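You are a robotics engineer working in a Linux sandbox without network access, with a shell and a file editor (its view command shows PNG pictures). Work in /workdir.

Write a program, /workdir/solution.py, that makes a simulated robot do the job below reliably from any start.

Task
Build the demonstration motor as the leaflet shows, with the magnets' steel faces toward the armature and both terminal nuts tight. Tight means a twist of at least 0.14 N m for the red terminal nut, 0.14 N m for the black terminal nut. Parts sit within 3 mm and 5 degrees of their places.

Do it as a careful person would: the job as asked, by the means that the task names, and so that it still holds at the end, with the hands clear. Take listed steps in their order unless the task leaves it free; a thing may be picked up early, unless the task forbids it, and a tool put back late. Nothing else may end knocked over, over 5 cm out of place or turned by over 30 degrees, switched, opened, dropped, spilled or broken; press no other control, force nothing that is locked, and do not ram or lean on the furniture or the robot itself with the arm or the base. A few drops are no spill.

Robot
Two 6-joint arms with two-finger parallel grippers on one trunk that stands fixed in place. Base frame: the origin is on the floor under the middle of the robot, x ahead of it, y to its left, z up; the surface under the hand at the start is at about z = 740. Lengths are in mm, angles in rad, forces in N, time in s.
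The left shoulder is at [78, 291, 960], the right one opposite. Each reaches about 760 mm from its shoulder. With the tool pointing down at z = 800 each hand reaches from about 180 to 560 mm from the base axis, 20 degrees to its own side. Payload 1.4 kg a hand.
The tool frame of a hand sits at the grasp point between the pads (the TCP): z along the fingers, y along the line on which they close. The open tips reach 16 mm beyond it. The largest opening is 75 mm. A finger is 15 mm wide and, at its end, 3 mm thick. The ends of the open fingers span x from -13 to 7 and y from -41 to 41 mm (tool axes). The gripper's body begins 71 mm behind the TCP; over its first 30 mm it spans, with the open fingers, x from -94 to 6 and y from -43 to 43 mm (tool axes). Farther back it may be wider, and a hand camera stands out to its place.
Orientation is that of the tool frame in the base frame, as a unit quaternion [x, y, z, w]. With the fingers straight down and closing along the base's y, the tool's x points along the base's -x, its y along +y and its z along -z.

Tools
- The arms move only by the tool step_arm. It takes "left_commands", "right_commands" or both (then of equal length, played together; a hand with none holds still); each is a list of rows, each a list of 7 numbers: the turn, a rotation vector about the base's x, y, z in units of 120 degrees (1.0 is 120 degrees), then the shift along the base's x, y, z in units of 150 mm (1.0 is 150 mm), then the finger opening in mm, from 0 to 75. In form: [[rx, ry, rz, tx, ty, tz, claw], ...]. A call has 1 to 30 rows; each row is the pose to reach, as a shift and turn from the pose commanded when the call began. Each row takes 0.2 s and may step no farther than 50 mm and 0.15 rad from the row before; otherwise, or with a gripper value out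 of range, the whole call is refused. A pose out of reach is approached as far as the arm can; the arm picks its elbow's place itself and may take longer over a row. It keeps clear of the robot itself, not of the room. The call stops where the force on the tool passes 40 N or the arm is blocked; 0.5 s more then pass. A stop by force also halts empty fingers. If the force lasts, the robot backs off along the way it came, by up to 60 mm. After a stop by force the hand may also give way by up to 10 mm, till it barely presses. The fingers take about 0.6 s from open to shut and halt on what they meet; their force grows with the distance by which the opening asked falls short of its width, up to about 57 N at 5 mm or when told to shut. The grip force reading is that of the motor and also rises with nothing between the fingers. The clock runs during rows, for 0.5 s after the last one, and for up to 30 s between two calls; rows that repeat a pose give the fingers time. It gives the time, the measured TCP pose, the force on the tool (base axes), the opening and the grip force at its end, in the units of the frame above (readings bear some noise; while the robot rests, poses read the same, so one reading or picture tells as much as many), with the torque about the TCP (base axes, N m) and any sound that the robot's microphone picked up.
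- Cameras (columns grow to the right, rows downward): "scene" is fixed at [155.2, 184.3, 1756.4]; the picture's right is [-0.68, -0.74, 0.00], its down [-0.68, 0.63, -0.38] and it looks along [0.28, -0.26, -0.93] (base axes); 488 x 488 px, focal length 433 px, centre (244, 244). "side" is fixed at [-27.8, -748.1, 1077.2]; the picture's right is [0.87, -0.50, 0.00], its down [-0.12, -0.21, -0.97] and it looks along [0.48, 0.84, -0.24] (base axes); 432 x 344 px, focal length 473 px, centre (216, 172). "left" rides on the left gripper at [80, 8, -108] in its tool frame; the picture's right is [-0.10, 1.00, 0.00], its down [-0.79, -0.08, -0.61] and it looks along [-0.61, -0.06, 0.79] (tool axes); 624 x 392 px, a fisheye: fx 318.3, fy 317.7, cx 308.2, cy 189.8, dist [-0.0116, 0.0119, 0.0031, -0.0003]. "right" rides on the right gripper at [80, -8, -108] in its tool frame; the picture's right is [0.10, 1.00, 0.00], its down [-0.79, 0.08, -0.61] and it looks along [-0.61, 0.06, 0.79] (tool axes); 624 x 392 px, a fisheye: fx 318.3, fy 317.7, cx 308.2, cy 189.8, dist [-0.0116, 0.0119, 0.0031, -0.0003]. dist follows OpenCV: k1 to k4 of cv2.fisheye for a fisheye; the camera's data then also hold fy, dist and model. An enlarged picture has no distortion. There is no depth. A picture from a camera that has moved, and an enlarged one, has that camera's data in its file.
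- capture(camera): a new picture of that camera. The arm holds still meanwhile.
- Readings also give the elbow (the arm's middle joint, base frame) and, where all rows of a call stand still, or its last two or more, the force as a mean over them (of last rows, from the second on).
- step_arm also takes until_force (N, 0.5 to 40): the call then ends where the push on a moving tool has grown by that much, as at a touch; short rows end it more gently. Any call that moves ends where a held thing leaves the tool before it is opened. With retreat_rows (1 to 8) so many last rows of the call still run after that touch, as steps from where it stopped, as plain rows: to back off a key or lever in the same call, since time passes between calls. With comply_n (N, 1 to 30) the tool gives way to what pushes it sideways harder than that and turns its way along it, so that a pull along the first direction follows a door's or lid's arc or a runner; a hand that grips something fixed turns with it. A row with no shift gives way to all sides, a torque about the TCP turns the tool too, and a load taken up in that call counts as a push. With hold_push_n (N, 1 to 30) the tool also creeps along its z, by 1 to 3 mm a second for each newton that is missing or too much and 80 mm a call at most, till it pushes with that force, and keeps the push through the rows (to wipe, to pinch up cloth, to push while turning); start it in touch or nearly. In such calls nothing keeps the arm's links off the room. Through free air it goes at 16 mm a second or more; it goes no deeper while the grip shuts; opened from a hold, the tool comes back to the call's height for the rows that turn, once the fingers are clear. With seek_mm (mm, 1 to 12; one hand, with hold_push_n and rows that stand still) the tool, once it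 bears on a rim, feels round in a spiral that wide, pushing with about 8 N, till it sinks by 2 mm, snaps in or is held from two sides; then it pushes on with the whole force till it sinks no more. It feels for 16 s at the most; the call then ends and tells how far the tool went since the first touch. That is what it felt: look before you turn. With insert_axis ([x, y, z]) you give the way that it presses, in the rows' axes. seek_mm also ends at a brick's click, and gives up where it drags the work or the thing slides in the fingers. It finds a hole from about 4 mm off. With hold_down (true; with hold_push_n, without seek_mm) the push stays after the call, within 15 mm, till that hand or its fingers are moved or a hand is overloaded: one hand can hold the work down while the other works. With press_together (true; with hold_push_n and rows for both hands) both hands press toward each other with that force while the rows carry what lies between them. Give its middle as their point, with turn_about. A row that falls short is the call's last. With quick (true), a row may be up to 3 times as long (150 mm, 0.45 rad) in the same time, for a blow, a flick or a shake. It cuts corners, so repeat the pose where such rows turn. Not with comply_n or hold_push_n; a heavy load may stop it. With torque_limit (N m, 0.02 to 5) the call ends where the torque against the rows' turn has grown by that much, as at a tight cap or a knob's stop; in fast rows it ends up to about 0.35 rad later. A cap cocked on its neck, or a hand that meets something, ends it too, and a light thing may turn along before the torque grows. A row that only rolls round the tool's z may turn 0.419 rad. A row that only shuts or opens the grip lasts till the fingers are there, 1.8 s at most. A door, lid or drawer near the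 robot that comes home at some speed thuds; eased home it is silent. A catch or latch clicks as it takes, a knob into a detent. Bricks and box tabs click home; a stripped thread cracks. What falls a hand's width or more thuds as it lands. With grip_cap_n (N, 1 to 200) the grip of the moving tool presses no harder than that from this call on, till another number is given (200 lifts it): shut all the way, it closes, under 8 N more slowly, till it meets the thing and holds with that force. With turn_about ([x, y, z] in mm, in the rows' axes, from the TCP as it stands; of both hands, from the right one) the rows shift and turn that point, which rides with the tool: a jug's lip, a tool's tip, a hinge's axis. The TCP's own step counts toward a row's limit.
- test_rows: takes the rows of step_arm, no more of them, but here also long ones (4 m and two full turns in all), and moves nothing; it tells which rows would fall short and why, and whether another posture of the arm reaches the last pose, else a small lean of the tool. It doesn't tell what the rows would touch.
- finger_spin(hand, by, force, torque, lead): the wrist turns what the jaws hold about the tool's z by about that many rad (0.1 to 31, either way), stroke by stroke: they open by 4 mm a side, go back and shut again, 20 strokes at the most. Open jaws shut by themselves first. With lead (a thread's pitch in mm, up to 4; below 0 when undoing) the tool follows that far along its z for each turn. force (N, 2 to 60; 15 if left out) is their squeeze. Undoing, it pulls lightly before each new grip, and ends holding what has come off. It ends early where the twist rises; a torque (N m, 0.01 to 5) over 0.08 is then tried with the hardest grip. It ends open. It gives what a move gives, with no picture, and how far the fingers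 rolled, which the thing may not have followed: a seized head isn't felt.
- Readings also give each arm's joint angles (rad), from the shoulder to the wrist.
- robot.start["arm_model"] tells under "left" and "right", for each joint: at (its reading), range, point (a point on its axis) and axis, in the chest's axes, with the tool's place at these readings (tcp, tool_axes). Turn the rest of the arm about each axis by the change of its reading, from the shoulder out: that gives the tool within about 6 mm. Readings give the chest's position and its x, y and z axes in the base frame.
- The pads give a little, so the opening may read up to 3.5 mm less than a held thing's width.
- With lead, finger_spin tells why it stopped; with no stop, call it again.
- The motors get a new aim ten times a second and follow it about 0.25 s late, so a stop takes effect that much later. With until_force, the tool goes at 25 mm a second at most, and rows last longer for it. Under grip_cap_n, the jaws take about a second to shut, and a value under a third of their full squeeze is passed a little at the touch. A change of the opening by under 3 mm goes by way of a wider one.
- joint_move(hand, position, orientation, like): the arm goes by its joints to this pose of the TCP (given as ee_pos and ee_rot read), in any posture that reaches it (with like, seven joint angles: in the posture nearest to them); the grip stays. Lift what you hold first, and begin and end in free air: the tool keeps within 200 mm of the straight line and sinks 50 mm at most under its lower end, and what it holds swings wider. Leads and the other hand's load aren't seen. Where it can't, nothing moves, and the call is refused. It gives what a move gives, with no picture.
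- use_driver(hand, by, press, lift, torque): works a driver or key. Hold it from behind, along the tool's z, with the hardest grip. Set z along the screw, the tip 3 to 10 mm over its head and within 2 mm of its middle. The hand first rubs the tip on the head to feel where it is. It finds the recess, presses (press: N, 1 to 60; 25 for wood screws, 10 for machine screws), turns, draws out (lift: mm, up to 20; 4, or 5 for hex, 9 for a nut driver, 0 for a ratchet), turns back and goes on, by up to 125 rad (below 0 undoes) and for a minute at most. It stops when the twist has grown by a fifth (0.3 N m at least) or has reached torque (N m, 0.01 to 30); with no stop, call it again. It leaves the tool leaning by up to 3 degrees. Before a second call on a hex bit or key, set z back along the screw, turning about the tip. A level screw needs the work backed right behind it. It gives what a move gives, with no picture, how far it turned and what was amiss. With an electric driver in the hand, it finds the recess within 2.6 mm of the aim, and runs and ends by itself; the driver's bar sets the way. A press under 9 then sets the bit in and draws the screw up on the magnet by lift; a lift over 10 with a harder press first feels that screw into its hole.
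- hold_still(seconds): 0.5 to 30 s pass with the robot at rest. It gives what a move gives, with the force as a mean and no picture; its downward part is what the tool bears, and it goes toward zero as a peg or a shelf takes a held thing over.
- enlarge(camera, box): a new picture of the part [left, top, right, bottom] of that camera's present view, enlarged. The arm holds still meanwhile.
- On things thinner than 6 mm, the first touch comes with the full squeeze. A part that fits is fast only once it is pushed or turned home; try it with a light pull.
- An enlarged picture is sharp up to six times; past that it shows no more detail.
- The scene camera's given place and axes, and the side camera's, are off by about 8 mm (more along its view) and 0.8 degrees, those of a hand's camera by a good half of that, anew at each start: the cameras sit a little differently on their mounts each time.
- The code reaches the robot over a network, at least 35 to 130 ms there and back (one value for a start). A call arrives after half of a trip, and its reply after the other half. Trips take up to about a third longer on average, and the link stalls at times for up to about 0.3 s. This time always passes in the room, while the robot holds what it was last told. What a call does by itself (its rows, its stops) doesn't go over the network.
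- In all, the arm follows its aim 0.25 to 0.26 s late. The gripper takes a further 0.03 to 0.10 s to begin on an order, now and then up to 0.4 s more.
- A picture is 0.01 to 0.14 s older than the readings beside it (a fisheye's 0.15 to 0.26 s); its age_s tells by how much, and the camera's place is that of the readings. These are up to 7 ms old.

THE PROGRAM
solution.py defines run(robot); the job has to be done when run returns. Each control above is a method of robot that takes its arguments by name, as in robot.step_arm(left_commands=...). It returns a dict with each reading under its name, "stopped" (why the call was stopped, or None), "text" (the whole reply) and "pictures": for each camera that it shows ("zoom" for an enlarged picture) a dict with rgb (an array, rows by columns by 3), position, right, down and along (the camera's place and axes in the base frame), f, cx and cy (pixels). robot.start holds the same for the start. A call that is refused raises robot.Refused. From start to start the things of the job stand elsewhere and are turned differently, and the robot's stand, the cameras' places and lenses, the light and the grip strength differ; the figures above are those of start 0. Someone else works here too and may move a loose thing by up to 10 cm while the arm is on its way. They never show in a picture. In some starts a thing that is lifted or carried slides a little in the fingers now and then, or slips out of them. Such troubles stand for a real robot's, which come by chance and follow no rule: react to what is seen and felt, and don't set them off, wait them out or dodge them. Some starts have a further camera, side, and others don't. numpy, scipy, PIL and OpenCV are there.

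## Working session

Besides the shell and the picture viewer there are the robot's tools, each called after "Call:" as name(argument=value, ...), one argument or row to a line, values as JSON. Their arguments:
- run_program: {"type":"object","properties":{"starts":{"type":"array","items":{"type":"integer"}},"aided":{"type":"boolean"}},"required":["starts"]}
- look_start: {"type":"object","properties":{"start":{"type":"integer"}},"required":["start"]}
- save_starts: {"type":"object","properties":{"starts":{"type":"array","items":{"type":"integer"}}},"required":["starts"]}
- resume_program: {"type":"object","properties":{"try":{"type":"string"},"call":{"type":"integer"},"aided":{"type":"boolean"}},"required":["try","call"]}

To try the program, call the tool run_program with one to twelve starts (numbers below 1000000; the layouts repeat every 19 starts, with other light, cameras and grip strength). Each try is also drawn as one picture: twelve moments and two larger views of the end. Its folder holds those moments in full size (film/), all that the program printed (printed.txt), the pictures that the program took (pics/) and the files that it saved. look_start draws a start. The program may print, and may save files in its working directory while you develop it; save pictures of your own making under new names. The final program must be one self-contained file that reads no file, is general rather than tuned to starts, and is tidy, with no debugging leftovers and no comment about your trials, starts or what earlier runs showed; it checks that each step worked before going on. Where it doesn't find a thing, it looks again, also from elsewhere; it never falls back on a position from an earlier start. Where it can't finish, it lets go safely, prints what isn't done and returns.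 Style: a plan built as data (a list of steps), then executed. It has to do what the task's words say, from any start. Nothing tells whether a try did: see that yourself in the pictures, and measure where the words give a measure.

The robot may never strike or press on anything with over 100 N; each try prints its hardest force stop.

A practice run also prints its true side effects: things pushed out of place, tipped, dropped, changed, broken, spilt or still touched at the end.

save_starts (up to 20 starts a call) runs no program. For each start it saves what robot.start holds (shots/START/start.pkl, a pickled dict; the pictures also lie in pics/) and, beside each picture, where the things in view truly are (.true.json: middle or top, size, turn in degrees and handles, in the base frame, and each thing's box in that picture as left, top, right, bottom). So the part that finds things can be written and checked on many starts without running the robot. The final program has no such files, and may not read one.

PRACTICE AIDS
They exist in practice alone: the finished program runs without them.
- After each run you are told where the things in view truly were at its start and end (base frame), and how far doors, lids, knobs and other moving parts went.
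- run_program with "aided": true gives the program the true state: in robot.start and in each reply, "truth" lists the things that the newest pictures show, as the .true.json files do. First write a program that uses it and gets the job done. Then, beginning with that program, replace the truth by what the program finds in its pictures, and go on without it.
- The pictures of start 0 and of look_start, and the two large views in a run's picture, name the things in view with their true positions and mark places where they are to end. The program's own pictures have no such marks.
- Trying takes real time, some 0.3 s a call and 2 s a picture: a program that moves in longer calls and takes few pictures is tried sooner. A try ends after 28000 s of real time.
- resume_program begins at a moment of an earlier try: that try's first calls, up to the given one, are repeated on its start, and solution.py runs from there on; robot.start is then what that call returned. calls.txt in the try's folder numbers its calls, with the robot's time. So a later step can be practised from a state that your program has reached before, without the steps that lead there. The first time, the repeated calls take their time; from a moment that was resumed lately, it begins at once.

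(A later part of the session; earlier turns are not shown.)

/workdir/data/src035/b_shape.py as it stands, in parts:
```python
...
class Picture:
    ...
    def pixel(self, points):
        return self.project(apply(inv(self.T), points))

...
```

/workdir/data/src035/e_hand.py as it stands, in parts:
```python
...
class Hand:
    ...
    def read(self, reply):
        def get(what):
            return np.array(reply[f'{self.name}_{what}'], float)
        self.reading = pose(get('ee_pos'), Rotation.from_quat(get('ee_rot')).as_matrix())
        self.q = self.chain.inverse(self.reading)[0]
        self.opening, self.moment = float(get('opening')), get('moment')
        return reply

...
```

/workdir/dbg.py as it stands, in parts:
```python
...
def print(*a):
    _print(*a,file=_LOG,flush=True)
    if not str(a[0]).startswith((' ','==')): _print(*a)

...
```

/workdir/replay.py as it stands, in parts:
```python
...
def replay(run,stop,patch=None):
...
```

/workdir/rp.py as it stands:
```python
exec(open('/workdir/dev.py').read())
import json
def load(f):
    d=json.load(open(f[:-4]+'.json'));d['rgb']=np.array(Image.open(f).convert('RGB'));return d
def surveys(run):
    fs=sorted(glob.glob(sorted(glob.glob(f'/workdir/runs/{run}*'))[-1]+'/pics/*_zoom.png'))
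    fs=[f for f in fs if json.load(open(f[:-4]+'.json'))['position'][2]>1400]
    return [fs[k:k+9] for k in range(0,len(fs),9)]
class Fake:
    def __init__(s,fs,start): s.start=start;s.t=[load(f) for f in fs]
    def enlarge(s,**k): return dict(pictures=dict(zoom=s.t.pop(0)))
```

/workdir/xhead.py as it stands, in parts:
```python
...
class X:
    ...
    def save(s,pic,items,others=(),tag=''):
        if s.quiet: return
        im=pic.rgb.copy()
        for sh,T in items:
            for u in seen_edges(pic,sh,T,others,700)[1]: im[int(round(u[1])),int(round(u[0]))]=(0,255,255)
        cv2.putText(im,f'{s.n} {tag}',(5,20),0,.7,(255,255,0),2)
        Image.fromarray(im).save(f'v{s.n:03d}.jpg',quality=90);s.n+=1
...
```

```bash
cd /workdir; cat src/d_search.py; cat lg.sh vm.py replay.py t24.py dbg.py drop.py
```

```text
# ----------------------------------------------------------------------------
# Finding things in a picture
# ----------------------------------------------------------------------------

def level_spread(T, across, height, tip_deg, yaw_deg):
    """A covariance for a thing at T that is given along the level and the vertical."""
    return carried(spread((across, across, height), (tip_deg, tip_deg, yaw_deg)), pose(rot=T[:3, :3]))


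def free_spread(picture, kind, T, width=1.0):
    """A covariance for a thing at T that may be turned a little any way, and be nearer or farther."""
    sight = unit(apply(inv(T), picture.T[:3, 3]) - kind.heart)
    cov = spread(1.5 * width, 6 * width)
    cov[:3, :3] += (7 * width) ** 2 * np.outer(sight, sight)
    return carried(cov, pose(-kind.heart))


def judged(picture, shape, fit, others):
    """The fit, with its worth: how well edges and colours agree with it."""
    fit.worth = fit.share * paint_match(picture, shape, fit.T, others) * min(1.0, fit.count / 25)
    return fit


def judged_fit(picture, shape, start, cov, others):
    return judged(picture, shape, fit_edges(picture, shape, start, cov, others), others)


def free_fit(picture, kind, T, others):
    """A judged fit of a thing that may lean any way, though not reach into the table."""
    for width in (1.3, 0.5):
        fit = fit_edges(picture, kind.shape, T, free_spread(picture, kind, T, width), others)
        T = fit.T
    fit = judged(picture, kind.shape, fit, others)
    fit.worth -= 0.02 * max(0.0, TABLE - 3 - apply(T, kind.shape.corners)[:, 2].min())
    return fit


def best_of(fits):
    return max(fits, key=lambda fit: fit.worth, default=Fit(None, None))


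def cover(picture, allowed, shape, poses):
    """For many poses: the area that the shape's paints account for in the picture, less the area they don't."""
    C, total = inv(picture.T) @ poses, 0.0
    eye = inv(C)[:, None, :3, 3]
    for paint, (points, normals, area) in shape.skin.items():
        step = 2 if paint == shape.faces[0][2] else 4
        points, normals = points[::step], normals[::step]
        facing = np.maximum((unit(eye - points) * normals).sum(-1), 0)
        uv = picture.project(apply(C, points))
        telling = picture.at(picture.like(paint), uv) * (1 - 0.65 * picture.at(picture.like('table'), uv))
        gain = np.where(picture.at(allowed, uv), telling - 0.4, -0.15)
        total = total + step * area * (facing * picture.shows(uv) * gain).sum(1)
    return total


def spots_of(picture, kind, allowed, count):
    """The pixels at the middle of patches of the kind's telling paint, about as large as it."""
    scale = picture.f / (picture.T[2, 3] - TABLE) * kind.shape.radius
    shrink = max(1, int(scale / 12))
    small = cv2.resize(picture.like(kind.paint) * (1 - picture.like('table')) * allowed, None,
                       fx=1 / shrink, fy=1 / shrink, interpolation=cv2.INTER_AREA)
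    near, far = (cv2.GaussianBlur(small, (0, 0), width * scale / shrink) for width in (0.3, 1.5))
    mass, spots = near - 1.5 * far, []
    while len(spots) < count and mass.max() > 0.025:
        j, i = np.unravel_index(mass.argmax(), mass.shape)
        spots.append((np.array([i, j]) + 0.5) * shrink - 0.5)
        cv2.circle(mass, (int(i), int(j)), int(0.9 * scale / shrink) + 1, 0, -1)
    return spots


def jolted(T, point, steps):
    """T after each of these shifts and turns (along the base's axes) of a point that it carries."""
    centre, moves = apply(T, point), np.tile(np.eye(4), (len(steps), 1, 1))
    moves[:, :3, :3] = turn(steps[:, 3:])
    moves[:, :3, 3] = centre + steps[:, :3] - moves[:, :3, :3] @ centre
    return moves @ T


def climbed(picture, allowed, kind, T, tip, rng):
    """The pose near T that covers the kind's colours best, with its cover; tip is 0 if the thing stays level."""
    freedom = np.array([kind.shape.radius, kind.shape.radius, 0, tip, tip, 1.3])
    for width in (0.2, 0.12, 0.07, 0.035):
        steps = np.vstack([np.zeros(6), rng.normal(size=(150 if tip else 50, 6)) * width * freedom])
        tries = jolted(T, kind.heart, steps)
        score = cover(picture, allowed, kind.shape, tries)
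        T = tries[score.argmax()]
    return score.max(), T


def resting_poses(picture, allowed, kind, spot, floor, rests):
    """Poses of a kind near a pixel that fit its colours: one for each way to lie and each half turn."""
    rng, found = np.random.default_rng(0), []
    for rest in rests:
        heart = apply(rest, kind.heart)
        steps = np.zeros((500, 6))
        steps[:, :2] = picture.on_level(spot, floor + heart[2] + rng.uniform(-0.3, 0.8, 500) * min(heart[2], 30))[:, :2]
        steps[:, :2] += rng.normal(size=(500, 2)) * 0.14 * kind.shape.radius - heart[:2]
        steps[:, 5] = np.linspace(0, 2 * np.pi, 500)
        tries = jolted(lifted(rest, floor), kind.heart, steps)
        score = cover(picture, allowed, kind.shape, tries)
        found.append(climbed(picture, allowed, kind, tries[score.argmax()], 0, rng))
        if not any(np.allclose((rest @ twin @ inv(rest))[:2, :2], -np.eye(2)) for twin in kind.twins):
            about = jolted(found[-1][1], kind.heart, np.array([[0, 0, 0, 0, 0, np.pi]]))[0]
            found.append(climbed(picture, allowed, kind, about, 0, rng))
    return found


def tumbled_poses(picture, allowed, kind, spot, floor):
    """Poses of a kind near a pixel that fit its colours, turned any way, as when it leans on something."""
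    rng, radius = np.random.default_rng(0), kind.shape.radius
    centre = picture.on_level(spot, floor + min(0.6 * radius, 25))[0]
    steps = np.c_[rng.normal(size=(3000, 3)) * [0.12 * radius, 0.12 * radius, 0], Rotation.random(3000, 0).as_rotvec()]
    tries = jolted(pose(centre - kind.heart), kind.heart, steps)
    score, found = cover(picture, allowed, kind.shape, tries), []
    for _ in range(12):
        T = tries[score.argmax()]
        found.append(climbed(picture, allowed, kind, T, 1.3, rng))
        alike = np.einsum('nij,kij->nk', tries[:, :3, :3], (T @ kind.twins)[:, :3, :3]).max(1)
        score[alike > 1 + 2 * np.cos(0.5)] = -np.inf
    return found


def overlap(shape, T, other, place):
    """The share of a shape that lies inside another shape."""
    points, normals, _ = max(shape.skin.values(), key=lambda skin: skin[2] * len(skin[0]))
    return (other.distance(apply(inv(place) @ T, points - 2 * normals)) < 0).mean()


def fixture_under(kind, T):
    return kind.fixture, flat(T[0, 3], T[1, 3], yaw_of(T))


def is_perched(kind, T):
    return any(T[2, 2] > 0.98 and abs(T[2, 3] - TABLE - P[2, 3]) < 1.9 for P in kind.perch)


def level_fit(picture, kind, T, others):
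    """A judged fit of a thing that may be shifted and turned on the level."""
    hiding = others + ([(*fixture_under(kind, T), 0.0)] if is_perched(kind, T) else [])
    cov = level_spread(T, 1.2 + 0.025 * kind.shape.radius, 0.4, 0.3, 4.0)
    return judged_fit(picture, kind.shape, T, cov, hiding)


def ranked(fits):
    return sorted(fits, key=lambda fit: -fit.worth)


def search(picture, allowed, kind, others, support, count=4):
    """Fits of a kind to the allowed parts of a picture, the best first.

    support(kind, point) gives the height of what it may lie on there, and its poses on a fixture."""
    fits = []
    for spot in spots_of(picture, kind, allowed, count):
        floor, perch = support(kind, picture.on_level(spot, TABLE + DECK)[0])
        rough = resting_poses(picture, allowed, kind, spot, floor, kind.rests + perch)
        if perch:
            rough = [(score, T) for score, T in rough if T[2, 2] < 0.98 or is_perched(kind, T) == (
                paint_match(picture, *fixture_under(kind, T), [(kind.shape, T, 1.0)]) > 0.35)]
        top = max((score for score, _ in rough), default=0.0)
        for rank, (score, T) in enumerate(sorted(rough, key=lambda item: -item[0])):
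            if top > 0 and (T[2, 2] > 0.98 or (rank < 4 and score > 0.45 * top)):
                fits.append(level_fit(picture, kind, T, others))
    rng, width = np.random.default_rng(0), 0.06 * kind.shape.radius
    for step in rng.normal(size=(16, 1, 6)) * [width, width, 0, 0, 0, 0.08]:
        if 0.15 < best_of(fits).worth < 0.6:
            fits.append(level_fit(picture, kind, jolted(best_of(fits).T, kind.heart, step)[0], others))
    return ranked(fits)


def tumbled_search(picture, allowed, kind, others, support, count=2):
    """As search, for a thing that may lean any way."""
    fits = []
    for spot in spots_of(picture, kind, allowed, count):
        floor = support(kind, picture.on_level(spot, TABLE + DECK)[0])[0]
        for score, T in tumbled_poses(picture, allowed, kind, spot, floor):
            if score > 0:
                fits.append(free_fit(picture, kind, T, others))
    rng = np.random.default_rng(0)
    for k in range(24 * bool(fits)):
        T = ranked(fits)[min(k % 2, len(fits) - 1)].T
        if kind.flips and k % 4 == 2:
            T = T @ kind.flips[k // 4 % len(kind.flips)]
        else:
            T = jolted(T, kind.heart, rng.normal(size=(1, 6)) * [1, 1, 1, 0.25, 0.25, 0.25])[0]
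        fits.append(free_fit(picture, kind, T, others))
    return ranked(fits)


def filled(picture, outlines, grow=0):
    """A mask of the picture that holds the convex hull of each set of points."""
    mask = np.zeros(picture.rgb.shape[:2], np.uint8)
    for points in outlines:
        ahead = apply(inv(picture.T), points)
        if (ahead[:, 2] > 5).any():
            uv = np.clip(picture.project(ahead[ahead[:, 2] > 5]), -9000, 9000)
            cv2.fillConvexPoly(mask, cv2.convexHull(np.rint(uv).astype(np.int32)), 1)
    return cv2.dilate(mask, np.ones((2 * grow + 1, 2 * grow + 1), np.uint8)) > 0


def explained(picture, shape, T):
    """The pixels that a shape at T accounts for by their place and colour."""
    grow = int(2.5 * picture.f / np.linalg.norm(picture.T[:3, 3] - T[:3, 3])) + 1
    mask = False
    for paint in shape.skin:
        outlines = [solid[2] for solid in shape.solids if solid[3] == paint]
        outlines += [points for points, _, own in shape.marks if own == paint]
        mask = mask | (filled(picture, [apply(T, P) for P in outlines], grow) & (picture.like(paint) > 0.1))
    return mask


def hull_of(mask, speck):
    """The convex hull of a mask, without its specks."""
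    solid = cv2.morphologyEx(mask.astype(np.uint8), cv2.MORPH_OPEN, np.ones((speck, speck), np.uint8))
    hull = np.zeros_like(solid)
    if solid.any():
        cv2.fillConvexPoly(hull, cv2.convexHull(cv2.findNonZero(solid)), 1)
    return hull > 0


def largest_patch(mask, crack):
    """The largest connected part of a mask, bridging cracks of that width."""
    closed = cv2.morphologyEx(mask.astype(np.uint8), cv2.MORPH_CLOSE, np.ones((crack, crack), np.uint8))
    labels = ndimage.label(closed)[0]
    return mask & (labels == np.bincount(labels[mask], minlength=1).argmax())


def table_map(picture, hidden):
    """From a picture of the whole table: the pixels where parts may be, and the heights of what bounds it."""
    speck = max(3, int(10 * picture.f / (picture.T[2, 3] - TABLE)))
    top = hull_of(picture.like('table') > 0.6, speck)
    paper = (picture.like('paper') > np.maximum(0.5, picture.like('dark'))) & ~hidden
    leaflet = hull_of(largest_patch(paper & ndimage.minimum_filter(top, 2 * speck + 1), speck), 2 * speck)
    leaflet = hull_of(paper & ndimage.maximum_filter(leaflet, 8 * speck + 1), speck)
    cells = np.moveaxis(np.mgrid[:MAP_SIZE[0], :MAP_SIZE[1]], 0, -1) + MAP_CORNER
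    x, y = cells[..., 0], cells[..., 1]
    uv = picture.pixel(np.dstack([x, y, np.full(x.shape, TABLE)]))
    on_top, on_leaflet = (picture.at(mask, uv) & picture.shows(uv) for mask in (top, leaflet))
    foot = np.where(on_leaflet, x, 9999).min(0)
    foot = np.where(foot < foot.min() + 42, ndimage.minimum_filter1d(foot, 41), 9999)
    ground = np.clip(1.75 * (x - foot + 3), 0, 255)
    ground[x < STAND_FRONT] = STAND_HEIGHT
    ground[(y < y[on_top].min(initial=-500)) | (y > y[on_top].max(initial=500))] = 255
    return top & ~leaflet & ~hidden, ground.astype(np.uint8)
#!/bin/sh
# lg.sh RUN FROM TO [all]
f=$(ls -d /workdir/runs/$1*|tail -1)/log.txt
if [ -z "$4" ]; then grep -v "^  held\|^  base\|calib" $f; else cat $f; fi | sed -n "$2,$3p" | sed 's/array//g; s/  */ /g; s/\[ /[/g; s/ \]/]/g' | cut -c1-200
import sys,glob
from PIL import Image
run=sorted(glob.glob(f'/workdir/runs/{sys.argv[1]}*'))[-1];idx=sys.argv[2:]
fs=sorted(glob.glob(run+'/v*.jpg'))
if idx:
    keep=[]
    for s in idx:
        a=s.split('-');keep+=list(range(int(a[0]),int(a[-1])+1))
    fs=[f for i,f in enumerate(fs) if i in keep]
n=len(fs);cols=1 if n==1 else 2 if n<=4 else 3 if n<=9 else 4 if n<=16 else 6;w=min(500,1200//cols)
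W=Image.new('RGB',(cols*w,(n+cols-1)//cols*w))
for k,f in enumerate(fs): W.paste(Image.open(f).resize((w,w),Image.LANCZOS),(k%cols*w,k//cols*w))
W.save('/workdir/pics/m.png');print(run,n)
# exec this, then: replay('028_start44', stop_call, current=False) -> namespace with JOB
exec(open('/workdir/rp.py').read())
class Stop(BaseException): pass
class Replay:
    class Refused(Exception): pass
    def __init__(s,r,stop):
        s.h=open(r+'/replies.pkl','rb');s.start=pickle.load(s.h);s.z=sorted(glob.glob(r+'/pics/*_zoom.png'),key=lambda f:int(os.path.basename(f).split('_')[0]));s.n=0;s.stop=stop
    def __getattr__(s,name):
        def call(**k):
            if s.n>=s.stop: raise Stop()
            try: n,r=pickle.load(s.h)
            except EOFError: raise Stop()
            if n!=name: print('DIVERGED at',s.n,n,name);raise Stop()
            if isinstance(r,str): raise s.Refused(r)
            s.n+=1;s.last=(k,r)
            if n=='enlarge': r['pictures']['zoom']['rgb']=np.array(Image.open(s.z.pop(0)).convert('RGB'))
            return r
        return call
def replay(run,stop,patch=None):
    r=sorted(glob.glob(f'/workdir/runs/{run}*'))[-1];os.makedirs('/tmp/rp',exist_ok=True);os.chdir('/tmp/rp')
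    g={};exec(compile(open(r+'/solution.py').read(),'sol','exec'),g)
    if patch: patch(g)
    R=Replay(r,stop);g['R']=R
    try: g['run'](R)
    except Stop as e:
        tb=e.__traceback__;g['frames']={}
        while tb: g['frames'][tb.tb_frame.f_code.co_name]=tb.tb_frame.f_locals;tb=tb.tb_next
    os.chdir('/workdir');return g
# replays a recorded run with the present solution.py: shows where it diverges
exec(open('/workdir/replay.py').read())
import io,contextlib,sys
r=sorted(glob.glob(f'/workdir/runs/{sys.argv[1]}*'))[-1];os.makedirs('/tmp/rp',exist_ok=True);os.chdir('/tmp/rp')
g={};exec(compile(open('/workdir/solution.py').read(),'sol','exec'),g);R=Replay(r,9999)
try: g['run'](R)
except Stop: print('stopped')
print('calls',R.n)


import pickle as _pk, time as _tm, sys as _sys
from PIL import Image as _Im
np.set_printoptions(precision=1, suppress=True, linewidth=170)
_DEG=np.array([1,1,1,57.3,57.3,57.3]);_S=dict(n=0,last=None,calls=0,t=0,fits=[])
def _save(pic,fits,tag):
    im=pic.rgb.clip(0,255).astype(np.uint8).copy()
    for sh,T,oth in fits:
        for u in seen_edges(pic,sh,T,oth,700)[1]: im[int(round(u[1])),int(round(u[0]))]=(0,255,255)
    cv2.putText(im,f"{_S['n']} {tag}",(5,20),0,.7,(255,255,0),2);_Im.fromarray(im).save(f"v{_S['n']:03d}.jpg",quality=88);_S['n']+=1;return _S['n']-1
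_judged=judged
def judged(pic,sh,fit,oth):
    r=_judged(pic,sh,fit,oth);_S['fits'].append((pic,sh,fit,oth));return r
def _best(sh):
    f=[x for x in _S['fits'] if x[1] is sh];return max(f,key=lambda x:x[2].worth) if f else None
def _wrap(cls,name,after=None,before=None):
    f=getattr(cls,name)
    def g(s,*a,**k):
        c=before(s,*a,**k) if before else None
        try: r=f(s,*a,**k)
        except Trouble as e:
            if after: after(s,c,'TROUBLE',*a,**k)
            raise
        if after: after(s,c,r,*a,**k)
        return r
    setattr(cls,name,g)
def _clr(*a,**k): _S['fits']=[]
def _show(sh,tag,extra=''):
    b=_best(sh)
    if b: print(f"  {tag} v{_save(b[0],[(sh,b[2].T,b[3])],tag)} w{b[2].worth:.2f} s{b[2].share:.2f} n{b[2].count} {extra}")
_read=Hand.read
def _rd(s,reply): _S['t']=reply.get('time',0);_S['calls']+=1;s.reply=reply;return _read(s,reply)
Hand.read=_rd
_wrap(Job,'learn_from_base',lambda s,c,r,h,b:_show(BASE.shape,'calib '+h.name),_clr)
_wrap(Bench,'sight_base',lambda s,c,r,*a,**k:_show(BASE.shape,'base',None if r is None else gap(c,r)*_DEG),lambda s,*a,**k:(_clr(),s.base)[1])
_wrap(Bench,'sight_part',lambda s,c,r,h,t:_show(t.kind.shape,'part',None if r is None else (r[:3,3],gap(c,r)*_DEG)),lambda s,h,t:(_clr(),t.T)[1])
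_wrap(Bench,'sight_seat',lambda s,c,r,h,seat:_show(seat.kind.shape,'seat',r if r is None or isinstance(r,str) else (seat.kind.name[:5],gap(seat.place,r)*_DEG,seat.holds(r),[round(x[2].worth,2) for x in _S['fits'] if x[1] is seat.kind.shape])),_clr)
_wrap(Load,'refit',lambda s,c,r,*a:_show(s.kind.shape,'held',f"{gap(c,s.grip)*_DEG} op{s.hand.opening} "+' '.join(f'{x[2].share:.2f}' for x in _S['fits'])),lambda s,*a:(_clr(),s.grip)[1])
_wrap(Job,'see_nut',lambda s,c,r,h,seat:_show(seat.kind.shape,'nut',f"{r} tool {h.tool[:3,3]} z{s.bench.seated.get(seat,seat.place)[2,3]-seat.place[2,3]:.1f}"),_clr)
def _sv(s,c,r,*a):
    if isinstance(r,str): return
    print(f"  survey v{_save(r[0],[(sh,T,[]) for sh,T in s.items()],'survey')} c{_S['call']} base",None if s.base is None else (s.base[:2,3],round(np.degrees(yaw_of(s.base)))),[f"{t.kind.name[:3]}{t.kind.name[-1]} {t.T[0,3]:.0f},{t.T[1,3]:.0f}"+('' if t.T[2,2]>.9 else ' lying') for t in s.loose],'wanted',[k.name for k in s.wanted()])
_wrap(Bench,'survey',_sv)
_wrap(Job,'take',lambda s,c,r,t,ch:None if isinstance(r,str) else print(f" took {t.kind.name} {r.hand.name} z{(t.T@r.grip)[:3,2]} w{r.width} op{r.hand.opening} cost{r.cost:.1f} final {r.final} slack{gap(r.grip,s.load.grip)*_DEG} t{_S['t']:.0f}"))
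_wrap(Hand,'descend',lambda s,c,r,T,*a,**k:np.linalg.norm((s.tool-lifted(T,a[0][-1]))[:3,3])>2.8 and print('  down err',(s.tool-lifted(T,a[0][-1]))[:3,3]))
_wrap(Job,'slide_base',None,lambda s,m:print(' drag',m.hand.name,m.width,m.target[:2,3],round(np.degrees(yaw_of(m.target)))))
_wrap(Job,'put_down',None,lambda s,*a,**k:print(' put_down'))
def _pl(s,c,r,*a,**k):
    fr=_sys._getframe(2)
    if fr.f_code.co_name=='feel': fr=fr.f_back
    if fr.f_code.co_name=='offer' and not isinstance(r,str):
        L=fr.f_locals;D=inv(L['base'])@L['load'].T@inv(L['place']);m=L['seat'].mouth
        print(f"   ins lean{np.degrees(L['lean'][:2])} at{(apply(D,m)-m)[:2]} rot{turn_of(D[:3,:3])*57.3} sunk{L['sunk']():.1f}")
    if fr.f_code.co_name=='twist': print(f"   tw {fr.f_locals['angle']:.2f} Mz {s.moment[2]:.2f} yaw {np.degrees(yaw_of(s.tool@np.diag([1,-1,-1,1]))):.1f} {s.tool[:3,3]} op{s.opening}")
_wrap(Spanner,'stroke',lambda s,c,r:print(f"   st{len(_sys._getframe(2).f_locals['turned'])} {r} Mz{s.hand.moment[2]:.2f} op{s.hand.opening} {s.hand.tool[:3,3]-s.centre} turned {sum(_sys._getframe(2).f_locals['turned']):.1f}"))
_wrap(Job,'offer',lambda s,c,r,seat,p,lean:print(f"  OFFER {seat.kind.name} {np.degrees(lean[:2])} {r}"))
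_wrap(Hand,'bend',_pl);_wrap(Hand,'follow',_pl)
_perform=perform
def perform(job,name,*a):
    print(f"== {name} c{_S.get('call')} t{_S['t']:.0f} cpu{_tm.process_time():.0f}");return _perform(job,name,*a)
_print=print
_LOG=open('log.txt','w')
def print(*a):
    _print(*a,file=_LOG,flush=True)
    if not str(a[0]).startswith((' ','==')): _print(*a)

_init=Job.__init__
def _ji(s,robot):
    global JOB;JOB=s;rec=open('replies.pkl','wb');_pk.dump(dict(robot.start),rec)
    class P:
        start=robot.start
        def __getattr__(p,name):
            def call(**k):
                try: r=getattr(robot,name)(**k)
                except robot.Refused as e: _pk.dump((name,str(e)),rec);rec.flush();raise
                _pk.dump((name,dict(r,pictures={c:dict(d,rgb=None) for c,d in r.get('pictures',{}).items()})),rec);rec.flush();_S['call']=_S.get('call',0)+1
                if name=='test_rows' and 'every row is in reach' not in r['text']: print('  test_rows',len(list(k.values())[0]),r['text'][r['text'].find('('):][:130].replace('\n',' '))
                if r.get('stopped'): print('  STOP',r['stopped'][:150])
                if 'sound' in r['text'] or 'heard' in r['text']: print('  SOUND',[l for l in r['text'].split('\n') if 'sound' in l or 'heard' in l])
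                return r
            return call
    _init(s,P())
Job.__init__=_ji
def _tr(s,c,r,T,*a,**k):
    e=(s.reading-s.aim)[:3,3]
    if np.linalg.norm(e)>9: print('  travel lag',e)
_wrap(Hand,'travel',_tr)
def _fp(s,c,r,pic,al,kinds,*a,**k):
    if pic.T[2,3]<1400: print(f"  sweep v{_save(pic,[(sh,T,[]) for sh,T in s.items()],'sweep')} c{_S['call']} wanted",[k.name for k in s.wanted()])
_wrap(Bench,'find_parts',_fp)
_wrap(Job,'push_free',None,lambda s,t:print(' push_free',t.kind.name))

_SH={id(k.shape):k.name for k in (BASE,ARMATURE,POST,HOLDER,RED_MAGNET,BLUE_MAGNET,*NUTS,PLATE)};_SH.update({id(POST.fixture):'rack',id(ARMATURE.fixture):'cradle',id(PALM):'palm',id(FINGERS[1]):'f1',id(FINGERS[-1]):'f-1'})
_fe=fit_edges;_DUMP=open('fits.pkl','wb')
def fit_edges(pic,sh,start,cov,oth=(),centre=None):
    r=_fe(pic,sh,start,cov,oth,centre);f=_sys._getframe(1)
    while f.f_code.co_name in('judged_fit','fitted','close_fit','<genexpr>','<listcomp>'): f=f.f_back
    if f.f_code.co_name=='refit': r.worth=r.share+(cov[3,3]+cov[4,4]+cov[5,5]<.005)*(1+len(_S['fits']));_S['fits'].append((pic,sh,r,oth))
    if f.f_code.co_name not in('level_fit','free_fit'):
        _pk.dump(dict(who=f.f_code.co_name,key=(round(pic.f,1),*np.round(pic.centre+.5,1),*np.round(pic.told[:3,3],1)),T=pic.T,sh=_SH[id(sh)],start=start,cov=cov,oth=[(_SH[id(a)],b,c) for a,b,c in oth],out=r.T,share=r.share,v=_S['n']),_DUMP);_DUMP.flush()
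    return r

# practice harness: lets go of parts on the way to their seats, to exercise the recovery
_rng=None;_dropped=set();_ins=Job.insert;_trav=Hand.travel
def _insert(s,seat,place):
    global _rng
    if _rng is None: _rng=np.random.default_rng(int(abs(s.bench.robot.start['left_ee_pos'][0])*10)+DROPSEED)
    if seat not in _dropped:
        _dropped.add(seat)
        if _rng.random()<{ARMATURE:1.0,HOLDER:.8,RED_NUT:.8,BLACK_NUT:.8}.get(seat.kind,.5):
            def tr(h,T,relief,claw=None,load=None,then=()):
                Hand.travel=_trav
                rows=h.way_to(T,relief,np.vstack([gripper(0,h.opening),load]),then);k=int(_rng.integers(1,len(rows)))
                print(f' TESTDROP {seat.kind.name} row {k}/{len(rows)} at',rows[k][:3,3],'c',_S['call'])
                rows=(rows+rows[-1:]*3)[:k+3];h.play(rows,[0]*k+[h.opening+8]*3)
                raise Trouble('let go for practice')
            Hand.travel=tr
    try: return _ins(s,seat,place)
    finally: Hand.travel=_trav
Job.insert=_insert
_ss=Bench.survey
def _s2(s,*a):
    r=_ss(s,*a);t=s.robot.enlarge(camera='scene',box=[0,0,488,488]).get('truth') if _dropped and a and a[0] else None
    if t: print('  truth',[(x['centre'],x['yaw'],x['tilt']) for x in t if a[0].kind.name.split()[-1] in x['name'] and (a[0].kind.name.split()[0] in x['name'])])
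    return r
Bench.survey=_s2
def run(robot):
    job=Job(robot)
    for name,action,arguments in PLAN:
        if arguments and arguments[0] is BEARINGS and not (STUD_POST in job.bench.seated and FAR_POST in job.bench.seated): continue
        if action is Job.tighten and (MINUS_BRUSH,PLUS_BRUSH)[arguments[0] is PLUS] not in job.bench.seated: continue
        if action is Job.inspect: arguments=([s for s in SEATS if s in job.bench.seated],)
        if not perform(job,name,Job.fit if action is Job.tighten else action,arguments,robot.Refused):
            print('FAILED',name);perform(job,'let go',Job.clear_hands,(),robot.Refused)
            if job.bench.base is None: return
ATTEMPTS=7;DROPSEED=1
```

```bash
cd /workdir; f=$(ls -d runs/035_start52*); echo $f; ls $f | head -20; grep -n "black\|survey\|sweep\|truth\|TESTDROP" $f/log.txt | tail -60 | cut -c1-220; cat src/c_parts.py
```

```text
runs/035_start52
calls.txt
film
film.png
fits.pkl
log.txt
pics
printed.txt
replies.pkl
solution.py
v000.jpg
v001.jpg
v002.jpg
v003.jpg
v004.jpg
v005.jpg
v006.jpg
v007.jpg
v008.jpg
v009.jpg
v010.jpg
248:  sweep v138 c695 wanted ['black nut']
249:  sweep v139 c700 wanted ['black nut']
250:  sweep v140 c705 wanted ['black nut']
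251:  sweep v141 c710 wanted ['black nut']
252:screw the black nut tight on the minus stud: no black nut is to be seen
253:  survey v142 c723 base (array([355.8, -25.3]), 49) ['redt 569,-273'] wanted ['black nut']
254:  truth [([366.0, 6.0, 783.0], -133.0, 90)]
255:  sweep v143 c727 wanted ['black nut']
256:  sweep v144 c730 wanted ['black nut']
257:  sweep v145 c735 wanted ['black nut']
258:  sweep v146 c738 wanted ['black nut']
259:  sweep v147 c743 wanted ['black nut']
260:  sweep v148 c748 wanted ['black nut']
261:  sweep v149 c753 wanted ['black nut']
262:  sweep v150 c758 wanted []
264:screw the black nut tight on the minus stud: the black nut is not where it was
265:  survey v152 c775 base (array([355.7, -25.3]), 49) ['redt 569,-273'] wanted ['black nut']
266:  truth [([366.0, 6.0, 783.0], -133.0, 90)]
267:  sweep v153 c779 wanted ['black nut']
268:  sweep v154 c782 wanted ['black nut']
269:  sweep v155 c787 wanted ['black nut']
270:  sweep v156 c790 wanted ['black nut']
271:  sweep v157 c795 wanted ['black nut']
272:  sweep v158 c800 wanted ['black nut']
273:  sweep v159 c805 wanted ['black nut']
274:  sweep v160 c810 wanted ['black nut']
275:screw the black nut tight on the minus stud: no black nut is to be seen
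276:  survey v161 c823 base (array([355.7, -25.3]), 49) ['redt 569,-273'] wanted ['black nut']
277:  truth [([366.0, 6.0, 783.0], -133.0, 90)]
278:  sweep v162 c827 wanted ['black nut']
279:  sweep v163 c830 wanted ['black nut']
280:  sweep v164 c835 wanted ['black nut']
281:  sweep v165 c838 wanted ['black nut']
282:  sweep v166 c843 wanted ['black nut']
283:  sweep v167 c848 wanted ['black nut']
284:  sweep v168 c853 wanted ['black nut']
285:  sweep v169 c858 wanted ['black nut']
286:screw the black nut tight on the minus stud: no black nut is to be seen
287:FAILED screw the black nut tight on the minus stud
293: TESTDROP red nut row 4/9 at [ 494.9 -130.1  811.8] c 874
295:  survey v172 c888 base (array([355.7, -25.3]), 49) ['redt 532,-185'] wanted ['black nut']
296:  truth [([531.0, -194.0, 747.0], -36.0, 180)]
297:  sweep v173 c892 wanted ['black nut']
298:  sweep v174 c895 wanted ['black nut']
299:  sweep v175 c900 wanted ['black nut']
300:  sweep v176 c903 wanted ['black nut']
301:  sweep v177 c908 wanted ['black nut']
302:  sweep v178 c913 wanted ['black nut']
303:  sweep v179 c918 wanted ['black nut']
304:  sweep v180 c923 wanted ['black nut']
316:  survey v187 c967 base (array([355.7, -25.2]), 49) ['redt 491,89 lying'] wanted ['black nut']
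317:  truth [([495.0, 80.0, 747.0], -27.0, 180)]
318:  sweep v188 c971 wanted ['black nut']
319:  sweep v189 c974 wanted ['black nut']
320:  sweep v190 c979 wanted ['black nut']
321:  sweep v191 c982 wanted ['black nut']
322:  sweep v192 c987 wanted ['black nut']
323:  sweep v193 c992 wanted ['black nut']
324:  sweep v194 c997 wanted ['black nut']
325:  sweep v195 c1002 wanted ['black nut']


# ----------------------------------------------------------------------------
# The kit and the gripper, in mm
# ----------------------------------------------------------------------------

DECK = 22.0
BASE_HALF = (95, 70)


def base_shape():
    s = Shape(0.1).prism(rounded(*BASE_HALF, 6), 2, DECK, 'wood')
    for k, magnet, terminal in ((1, 'blue', 'black'), (-1, 'red', 'red')):
        s.mark(oblong(k * 64 - 4.3, k * 64 + 4.3, -9.3, 9.3), DECK, 'hole')
        s.mark(oblong(-40.4, -3.6, k * 32 - 8.4, k * 32 + 8.4), DECK, 'hole')
        s.mark(oblong(25.25, 42.75, k * 31.85 - 23.8, k * 31.85 + 23.8), DECK)
        s.mark(ring(9, 32, -22, k * 55), DECK, magnet).mark(ring(9, 32, 62, k * 55), DECK, terminal)
        s.prism(ring(2.4, 16, 34, k * 46), DECK, DECK + 19.5, 'brass')
    return s.finish()


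def post_shape():
    s = Shape().box(-3.95, 3.95, -13, 13, 12, 43.3, 'brass').box(-3.95, 3.95, -9, 9, 0, 12, 'brass')
    horn = np.array([[2.85, 43.3], [13, 43.3], [13, 54], [4.85, 54], [2.85, 51]])
    for k in (1, -1):
        s.prism(horn * [k, 1], -3.95, 3.95, 'brass', ALONG_X)
    return s.finish()


def armature_shape():
    s = Shape()
    for x0, x1, r0, r1, paint in ((-78, 78, 2.5, 2.5, 'steel'), (-37, -7, 20, 20, 'iron'),
                                  (-45, -37, 12.5, 18.5, 'copper'), (-7, 1, 18.5, 12.5, 'copper'),
                                  (1, 23, 5, 5, 'brown'), (23, 45, 8, 8, 'copper'),
                                  (55, 59, 5.3, 5.3, 'brass'), (-59, -55, 5.3, 5.3, 'brass')):
        s.prism(ring(r0, 24), x0, x1, paint, ALONG_X, ring(r1, 24))
    return s.finish()


# Half the outline of the letter on top of each magnet; the other half is this one turned about.
LETTERS = {'red': [(-4.3, 5.1), (-4.3, -5.1), (-2.5, -5.1), (-2.45, 2.55), (1.8, -5.1)],
           'blue': [(-2.3, 5), (-3.9, 3.5), (-3.8, 1), (-2.4, -0.2), (1.4, -1.3), (2.2, -2.6), (1.3, -3.5),
                    (-0.7, -3.6), (-2.6, -2.3), (-4.2, -2.6), (-3.1, -4.5), (-1, -5.2)]}


def magnet_shape(paint):
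    s = Shape(0.3).box(-17.8, 17.8, -7.7, 6.1, 9, 59.9, paint).box(-17.8, 17.8, -7.7, 7.9, 0.1, 9, paint)
    s.seam([(-17.8, 6.1), (-17.8, -7.7), (17.8, -7.7), (17.8, 6.1)], 9)
    s.mark(np.vstack([LETTERS[paint], np.negative(LETTERS[paint])]) - [0.15, 0.9], 60)
    return s.box(-17.9, 17.9, 6.1, 8, 9, 59.9, 'steel').finish()


def holder_shape():
    s = Shape().prism(rounded(8, 23, 2), 0, 13, 'brown').mark(ring(2.86, 24, 0, -14.1), 13, 'hole')
    return s.box(-5.5, 5.5, 22, 23, 13, 44, 'copper').box(-5.5, 5.5, 5, 22, 13, 13.7, 'copper').finish()


def nut_shape(paint):
    s = Shape().prism(ring(9.8), 4, 14, paint).prism(ring(6.6), 0, 4, paint)
    return s.mark(ring(2.87, 24), 14, 'hole').mark(ring(2.87, 24), 0, 'hole', -1.0).finish()


def rack_shape():
    """The piece of the rack round one post."""
    return Shape().box(-30, 30, -22.5, 22.5, 0, 16, 'dark').finish()


def plate_shape():
    s = Shape().box(-45, 45, -20, 20, 0, 3, 'dark')
    return s.prism(ring(2.2, 12, -21), 3, 12, 'dark').prism(ring(2.2, 12, 21), 3, 12, 'dark').finish()


def cradle_shape():
    s = Shape().prism(rounded(80, 30, 2), 0, 3, 'dark')
    for x in (-64, 64):
        s.box(x - 4, x + 4, -13, 13, 3, 31.5, 'dark')
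        s.box(x - 4, x + 4, -13, -2.85, 31.5, 42, 'dark').box(x - 4, x + 4, 2.85, 13, 31.5, 42, 'dark')
    return s.finish()


# Sections of a finger: z, how far back it reaches in x, and how thick it is.
FINGER = np.array([(16, -1, 2.7), (13, -5, 3.4), (8, -11.5, 4.2), (0, -20.5, 5.7), (-12, -31, 7.9),
                   (-21, -39, 11.8), (-31, -47.5, 16), (-40, -60.5, 19.8), (-51, -92, 24)])


def finger_shape(side):
    levels = [np.array([(back, 0, z), (6.2, 0, z), (6.2, side * thick, z), (back, side * 0.6 * thick, z)])
              for z, back, thick in FINGER]
    s = Shape()
    for low, high in zip(levels, levels[1:]):
        s.solid(low, high, 'dark', 'none')
    return s.box(-95, 8, *sorted((0, side * 24)), -75, -51, 'dark', 'none').finish()


CAMERA = np.array([80.0, 0.0, -108.0])
FINGERS = {side: finger_shape(side) for side in (1, -1)}
PALM = Shape().box(-95, 8, -46, 46, -100, -60, 'dark', 'none').finish()


def gripper_points():
    """Points all over the gripper, and how each shifts with half the grip's width and half the opening."""
    points, inner = [], []
    for z in (16, 13, 9, 4, -2, -8, -15, -23, -32, -41, -51):
        back, thick = (np.interp(-z, -FINGER[:, 0], FINGER[:, k]) for k in (1, 2))
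        for x in np.linspace(back, 6.2, int((6.2 - back) / (5 + 0.15 * (16 - z))) + 2):
            for side in (1, -1):
                points += [(x, 0, z), (x, side * thick, z)]
                inner += [(side, 0), (0, side)]
    body = [(x, y, -60) for x in np.linspace(-95, 8, 7) for y in np.linspace(-46, 46, 7)]
    body += [(x, y, z) for x in (-97, 10) for y in (-50, 0, 50) for z in (-85, -110)]
    body += [(x, y, z) for x in (65, 81, 97) for y in (-22, 0, 22) for z in (-103, -135)]
    body += [(x, y, z) for x, y in ring(40, 8, -44) for z in (-140, -175, -210)]
    return np.array(points + body, float), np.array(inner + [(0, 0)] * len(body), float)


GRIPPER, GRIPPER_SHIFT = gripper_points()


def gripper(width, opening):
    """Points on all that the fingers sweep from that opening to that width."""
    return GRIPPER + np.outer(GRIPPER_SHIFT @ [width / 2, opening / 2], [0, 1, 0])


def tipped(x_deg, y_deg):
    return pose(rot=turn((0, np.radians(y_deg), 0)) @ turn((np.radians(x_deg), 0, 0)))


ACROSS = {'x': turn((0, 0, np.pi / 2)), 'y': np.eye(3), 'z': turn((np.pi / 2, 0, 0))}


def grips(point, across, width, cost=0.0, leans=range(-180, 180, 15), yaws=(0, np.pi), pad=(-1, 0, 10)):
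    """Tool poses, in a part's frame, that close across one of its axes with a point of the pads on a point of it."""
    rots = [ACROSS[across] @ tool_rot(yaw, np.radians(lean)) for yaw in yaws for lean in leans]
    return [(pose(point - rot @ pad, rot), width, cost) for rot in rots]


class Kind:
    """A sort of thing: its shape, its telling paint, ways to grip it, turns that change nothing and ways it can lie.

    flips are the axes about which half a turn changes it but little; perch is its fixture, and its height there."""

    def __init__(self, name, shape, paint, ways=(), twins=(np.eye(4),), rests=((0, 0),), flips='', perch=None):
        self.name, self.shape, self.paint, self.twins = name, shape, paint, np.array(twins)
        self.heart = shape.skin[paint][0].mean(0)
        self.tools = np.array([self.twins @ G for G, _, _ in ways])
        self.widths = np.array([width for _, width, _ in ways], float)
        self.costs = np.array([cost for _, _, cost in ways])
        self.rests = [lifted(T, -apply(T, shape.corners)[:, 2].min()) for T in (tipped(*r) for r in rests)]
        self.flips = [pose(shape.middle) @ turns_about(axis, 2)[1] @ pose(-shape.middle) for axis in flips]
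        self.fixture, self.perch = (None, []) if perch is None else (perch[0], [pose((0, 0, perch[1]))])


def turns_about(axis, count):
    return [pose(rot=turn(np.eye(3)['xyz'.index(axis)] * 2 * np.pi * k / count)) for k in range(count)]


def magnet_kind(paint):
    ways = grips((0, 0, 42), 'x', 35.6) + grips((0, 0, 42), 'y', 16, 0.2)
    for y in (-4, 4):
        ways += grips((0, y, 44), 'x', 35.6, 0.6) + grips((0, y, 16), 'x', 35.6, 2.0)
    ways += grips((0, 0, 16), 'y', 16, 2.0) + grips((0, 0, 30), 'z', 59.8, 3.0)
    return Kind(f'{paint} magnet', magnet_shape(paint), paint, ways,
                rests=((0, 0), (90, 0), (-90, 0), (0, 90), (0, -90)), flips='xyz')


def nut_kind(paint):
    ways = grips((0, 0, 9.5), 'y', 19.6, leans=(0,), yaws=(0,), pad=(0, 0, 10))
    for z, cost in ((9.5, 0.1), (12.0, 0.5), (5.0, 1.5)):
        ways += grips((0, 0, z), 'y', 19.6, cost, [a for a in range(-175, 180, 10) if abs(a) > 10], (0,))
    for z, lean in ((11.0, 38), (11.0, 52), (5.0, 128)):
        ways += grips((0, 0, z), 'y', 19.6, 2.0, (lean, -lean), (0,), pad=(0.5, 0, 11.5))
    return Kind(f'{paint} nut', nut_shape(paint), paint, ways, turns_about('z', 24), ((0, 0), (90, 0), (180, 0)), 'x')


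def holder_kind():
    """An overturned holder is set on the tip of its leaf (the last rest), from where it tips onto the leaf's back."""
    ways = grips((0, 0, 11), 'y', 46, 0.5)
    for y in (-12, -3, 6):
        ways += grips((0, y, 11), 'x', 16, 0.02 * abs(y + 3)) + grips((0, y, 13.5), 'x', 16, 0.7, range(-45, 50, 15))
    for x in (-3, 3):
        ways += grips((x, 0, 8), 'y', 46, 1.0) + grips((x, -6, 6.5), 'z', 13, 3.0)
    return Kind('brush holder', holder_shape(), 'brown', ways,
                rests=((0, 0), (0, 90), (0, -90), (-90, 0), (-214.6, 0), (-138, 0)))


def post_kind():
    ways = grips((0, 0, 33), 'x', 7.9, yaws=(0,)) + grips((0, 0, 17), 'x', 7.9, 2.0, yaws=(0,))
    for x in (0, -4, 4, -6.5, 6.5):
        ways += grips((x, 0, 33), 'y', 26, 0.3 + 0.18 * abs(x), yaws=(0,))
    for x in (0, -4, 4):
        ways += grips((x, 0, 27), 'z', 54, 3.0)
    return Kind('post', post_shape(), 'brass', ways, turns_about('z', 2), ((0, 0), (0, 90), (90, 0)), 'x',
                (rack_shape(), 4.0))


def armature_kind():
    ways = []
    for z, cost in ((-3, 0.0), (0, 2.0), (3, 5.0)):
        ways += grips((-18, 0, z), 'y', 40, cost, range(-45, 50, 15))
    return Kind('armature', armature_shape(), 'copper', ways, turns_about('x', 36), perch=(cradle_shape(), 34.0))


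def base_kind():
    """The base is pinched between its two magnet pockets, or between one of them and its edge."""
    ways = []
    for x, y, width, cost in ((-18, 0, 47.2, 0.0), (-22, 55.2, 29.6, 0.4), (-22, -55.2, 29.6, 0.4)):
        ways += grips((x, y, DECK + 0.5), 'y', width, cost, range(-15, 35, 15))
    return Kind('base', base_shape(), 'wood', ways)


BASE = base_kind()
ARMATURE, POST, HOLDER = armature_kind(), post_kind(), holder_kind()
RED_MAGNET, BLUE_MAGNET = magnet_kind('red'), magnet_kind('blue')
NUTS = RED_NUT, BLACK_NUT = nut_kind('red'), nut_kind('black')
PLATE = Kind('plate', plate_shape(), 'dark', twins=turns_about('z', 2))
```

```bash
cd /workdir; grep -n "" runs/035_start52/log.txt | sed -n 205,266p | cut -c1-200; python3 vm.py 035_start52 142-151
```

```text
205:  held v110 w1.82 s0.82 n162 [ 0.4 -0.  -0.3  0.  -0.2 -0. ] op45.6 0.82 0.83 0.83
206: took brush holder right z[-0.3  0.7 -0.7] w46.0 op45.6 cost6.3 final False slack[ 0.4 -0.   0.   0.  -0.2 -0. ] t1046
207: put_down
208:  held v111 w1.93 s0.93 n161 [ 0.2 -0.  -0.3  0.   0.1  0. ] op45.6 0.93 0.92 0.92
209:  part v112 w0.73 s0.75 n241 (array([ 475.4, -103.9,  740.6]), array([-0.9, -0.7,  0.6, -0.2, -0.3,  0.1]))
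210:  held v113 w1.84 s0.84 n185 [-1.4 -0.  -0.   0.   0.2 -0.2] op14.9 0.84 0.84 0.84
211: took brush holder right z[-0.  0. -1.] w16.0 op14.9 cost0.4 final True slack[-2.  -0.  -1.4  0.   0.1 -0.2] t1078
212:  held v114 w1.78 s0.78 n185 [ 0.   0.   0.  -0.  -0.1  0. ] op14.9 0.78 0.76 0.77
213:  base v115 w0.86 s0.87 n78 [ 0.2 -0.9 -0.6  0.4 -0.5 -0. ]
214:  held v116 w1.66 s0.66 n183 [-0.1  0.   0.1 -0.  -0.1  0. ] op14.9 0.66 0.65 0.65 0.66 0.66 0.35 0.27
215:  base v117 w0.83 s0.86 n75 [-0.1  0.4  0.2 -0.1  0.1 -0.1]
216:   ins lean[  0. -10.] at[0.1 0.8] rot[ 0.1 -0.1 -0.4] sunk13.0
217:   ins lean[  0. -10.] at[0.2 0. ] rot[-0.  -0.1 -0.1] sunk22.2
218:  OFFER brush holder [  0. -10.] True
219:  base v118 w0.73 s0.76 n95 [-0.3  0.6  0.1  0.3 -0.1  0.2]
220:  seat v119 w0.59 s0.66 n137 ('brush', array([ 0.2,  0.3,  0.2, -0.7,  0.9,  0.2]), True, [np.float64(0.59), np.float64(0.58), np.float64(0.58), np.float64(0.24)])
221:== screw the black nut tight on the minus stud c584 t1105 cpu187
222:  part v120 w0.74 s0.76 n82 (array([ 551.8, -209.5,  740.3]), array([-1.3, -1.2,  0.3,  0.1, -0. ,  0.3]))
223:  held v121 w1.62 s0.62 n51 [-0.3  0.  -0.1  0.   0.   0. ] op18.3 0.62 0.60 0.49 0.52 0.53 0.14 0.11
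224: took black nut right z[-0. -0. -1.] w19.6 op18.3 cost0.4 final True slack[-1.   0.   2.4  0.   0.2  0. ] t1121
225: TESTDROP black nut row 19/22 at [359.5  11.9 841.1] c 595
226:screw the black nut tight on the minus stud: let go for practice
227:  survey v122 c609 base (array([355.7, -25.3]), 49) ['redt 569,-273'] wanted ['black nut']
228:  truth [([366.0, 6.0, 783.0], -133.0, 90)]
229:  sweep v123 c613 wanted ['black nut']
230:  sweep v124 c616 wanted ['black nut']
231:  sweep v125 c621 wanted ['black nut']
232:  sweep v126 c624 wanted ['black nut']
233:  sweep v127 c629 wanted ['black nut']
234:  sweep v128 c634 wanted ['black nut']
235:  sweep v129 c639 wanted ['black nut']
236:  sweep v130 c644 wanted ['black nut']
237:screw the black nut tight on the minus stud: no black nut is to be seen
238:  survey v131 c657 base (array([355.2, -25.3]), 49) ['redt 569,-273', 'blat 340,554 lying'] wanted []
239:  truth [([366.0, 6.0, 783.0], -133.0, 90)]
240:  part v132 w0.00 s0.00 n88 None
241:screw the black nut tight on the minus stud: the black nut is not where it was
242:  survey v133 c675 base (array([355.7, -25.3]), 49) ['redt 569,-273'] wanted ['black nut']
243:  truth [([366.0, 6.0, 783.0], -133.0, 90)]
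244:  sweep v134 c679 wanted ['black nut']
245:  sweep v135 c682 wanted ['black nut']
246:  sweep v136 c687 wanted ['black nut']
247:  sweep v137 c690 wanted ['black nut']
248:  sweep v138 c695 wanted ['black nut']
249:  sweep v139 c700 wanted ['black nut']
250:  sweep v140 c705 wanted ['black nut']
251:  sweep v141 c710 wanted ['black nut']
252:screw the black nut tight on the minus stud: no black nut is to be seen
253:  survey v142 c723 base (array([355.8, -25.3]), 49) ['redt 569,-273'] wanted ['black nut']
254:  truth [([366.0, 6.0, 783.0], -133.0, 90)]
255:  sweep v143 c727 wanted ['black nut']
256:  sweep v144 c730 wanted ['black nut']
257:  sweep v145 c735 wanted ['black nut']
258:  sweep v146 c738 wanted ['black nut']
259:  sweep v147 c743 wanted ['black nut']
260:  sweep v148 c748 wanted ['black nut']
261:  sweep v149 c753 wanted ['black nut']
262:  sweep v150 c758 wanted []
263:  part v151 w0.12 s0.50 n70 None
264:screw the black nut tight on the minus stud: the black nut is not where it was
265:  survey v152 c775 base (array([355.7, -25.3]), 49) ['redt 569,-273'] wanted ['black nut']
266:  truth [([366.0, 6.0, 783.0], -133.0, 90)]
/workdir/runs/035_start52 10
```

View /workdir/pics/m.png

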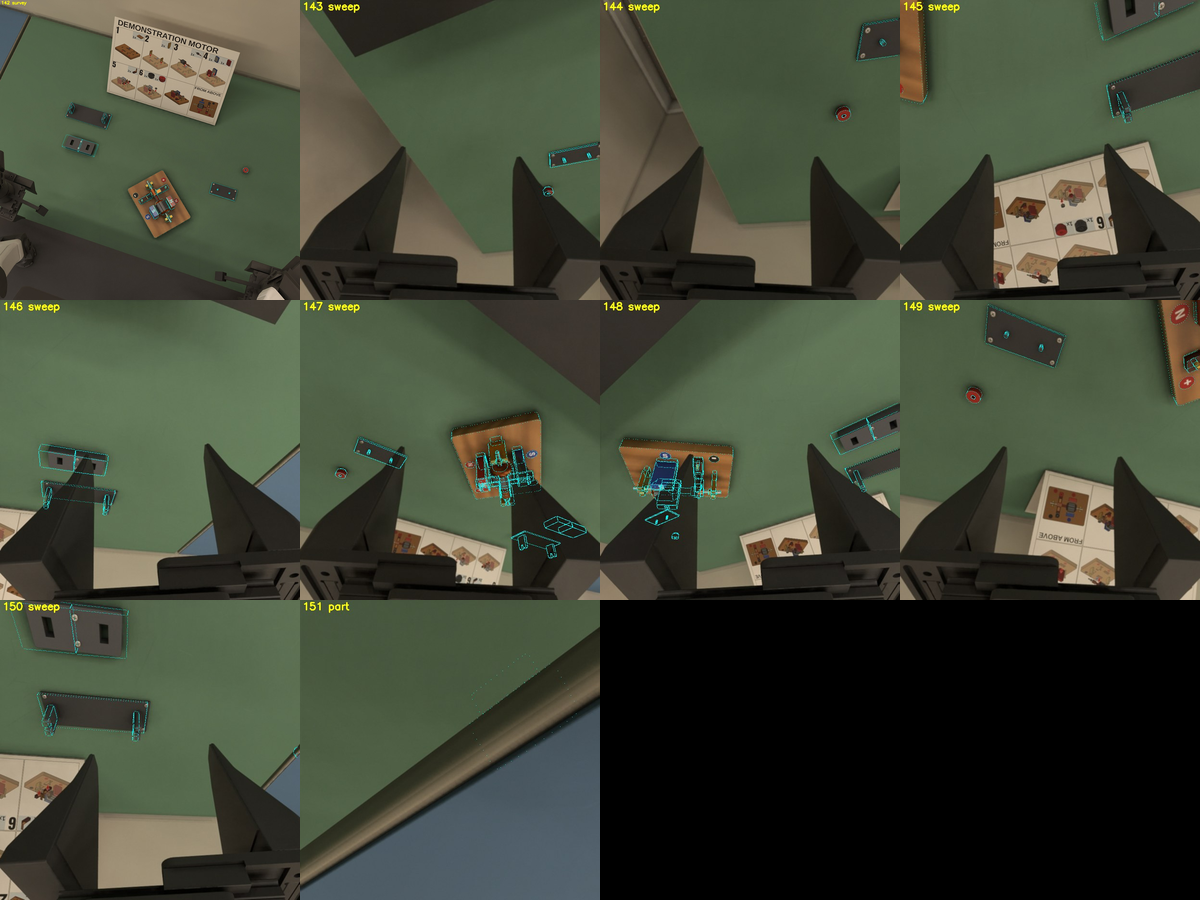

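```bash
cd /workdir; cat > t25.py <<'E'
exec(open('/workdir/replay.py').read())
import io,contextlib
with contextlib.redirect_stdout(io.StringIO()):
    keep={}
    def patch(g):
        ss=g['Bench'].survey
        def s2(s,*a):
            r=ss(s,*a);keep['r']=r;return r
        g['Bench'].survey=s2
    g=replay('035_start52',611,patch)
pic,al=keep['r'];b=g['JOB'].bench
uv=pic.pixel(b.base[:3,3]+[0,0,30]).astype(int)
im=pic.rgb.clip(0,255).astype(np.uint8)[uv[1]-200:uv[1]+200,uv[0]-200:uv[0]+200]
Image.fromarray(im).resize((900,900),Image.LANCZOS).save('/workdir/pics/m.png')
print(g['apply'](g['inv'](b.base),np.array([366,6,783.])),b.base[:3,3])
E
time python3 t25.py
```

```text
[30.4 12.7 43. ] [355.7 -25.3 740. ]
real	2m24.004s
user	3m41.358s
sys	0m0.960s
```

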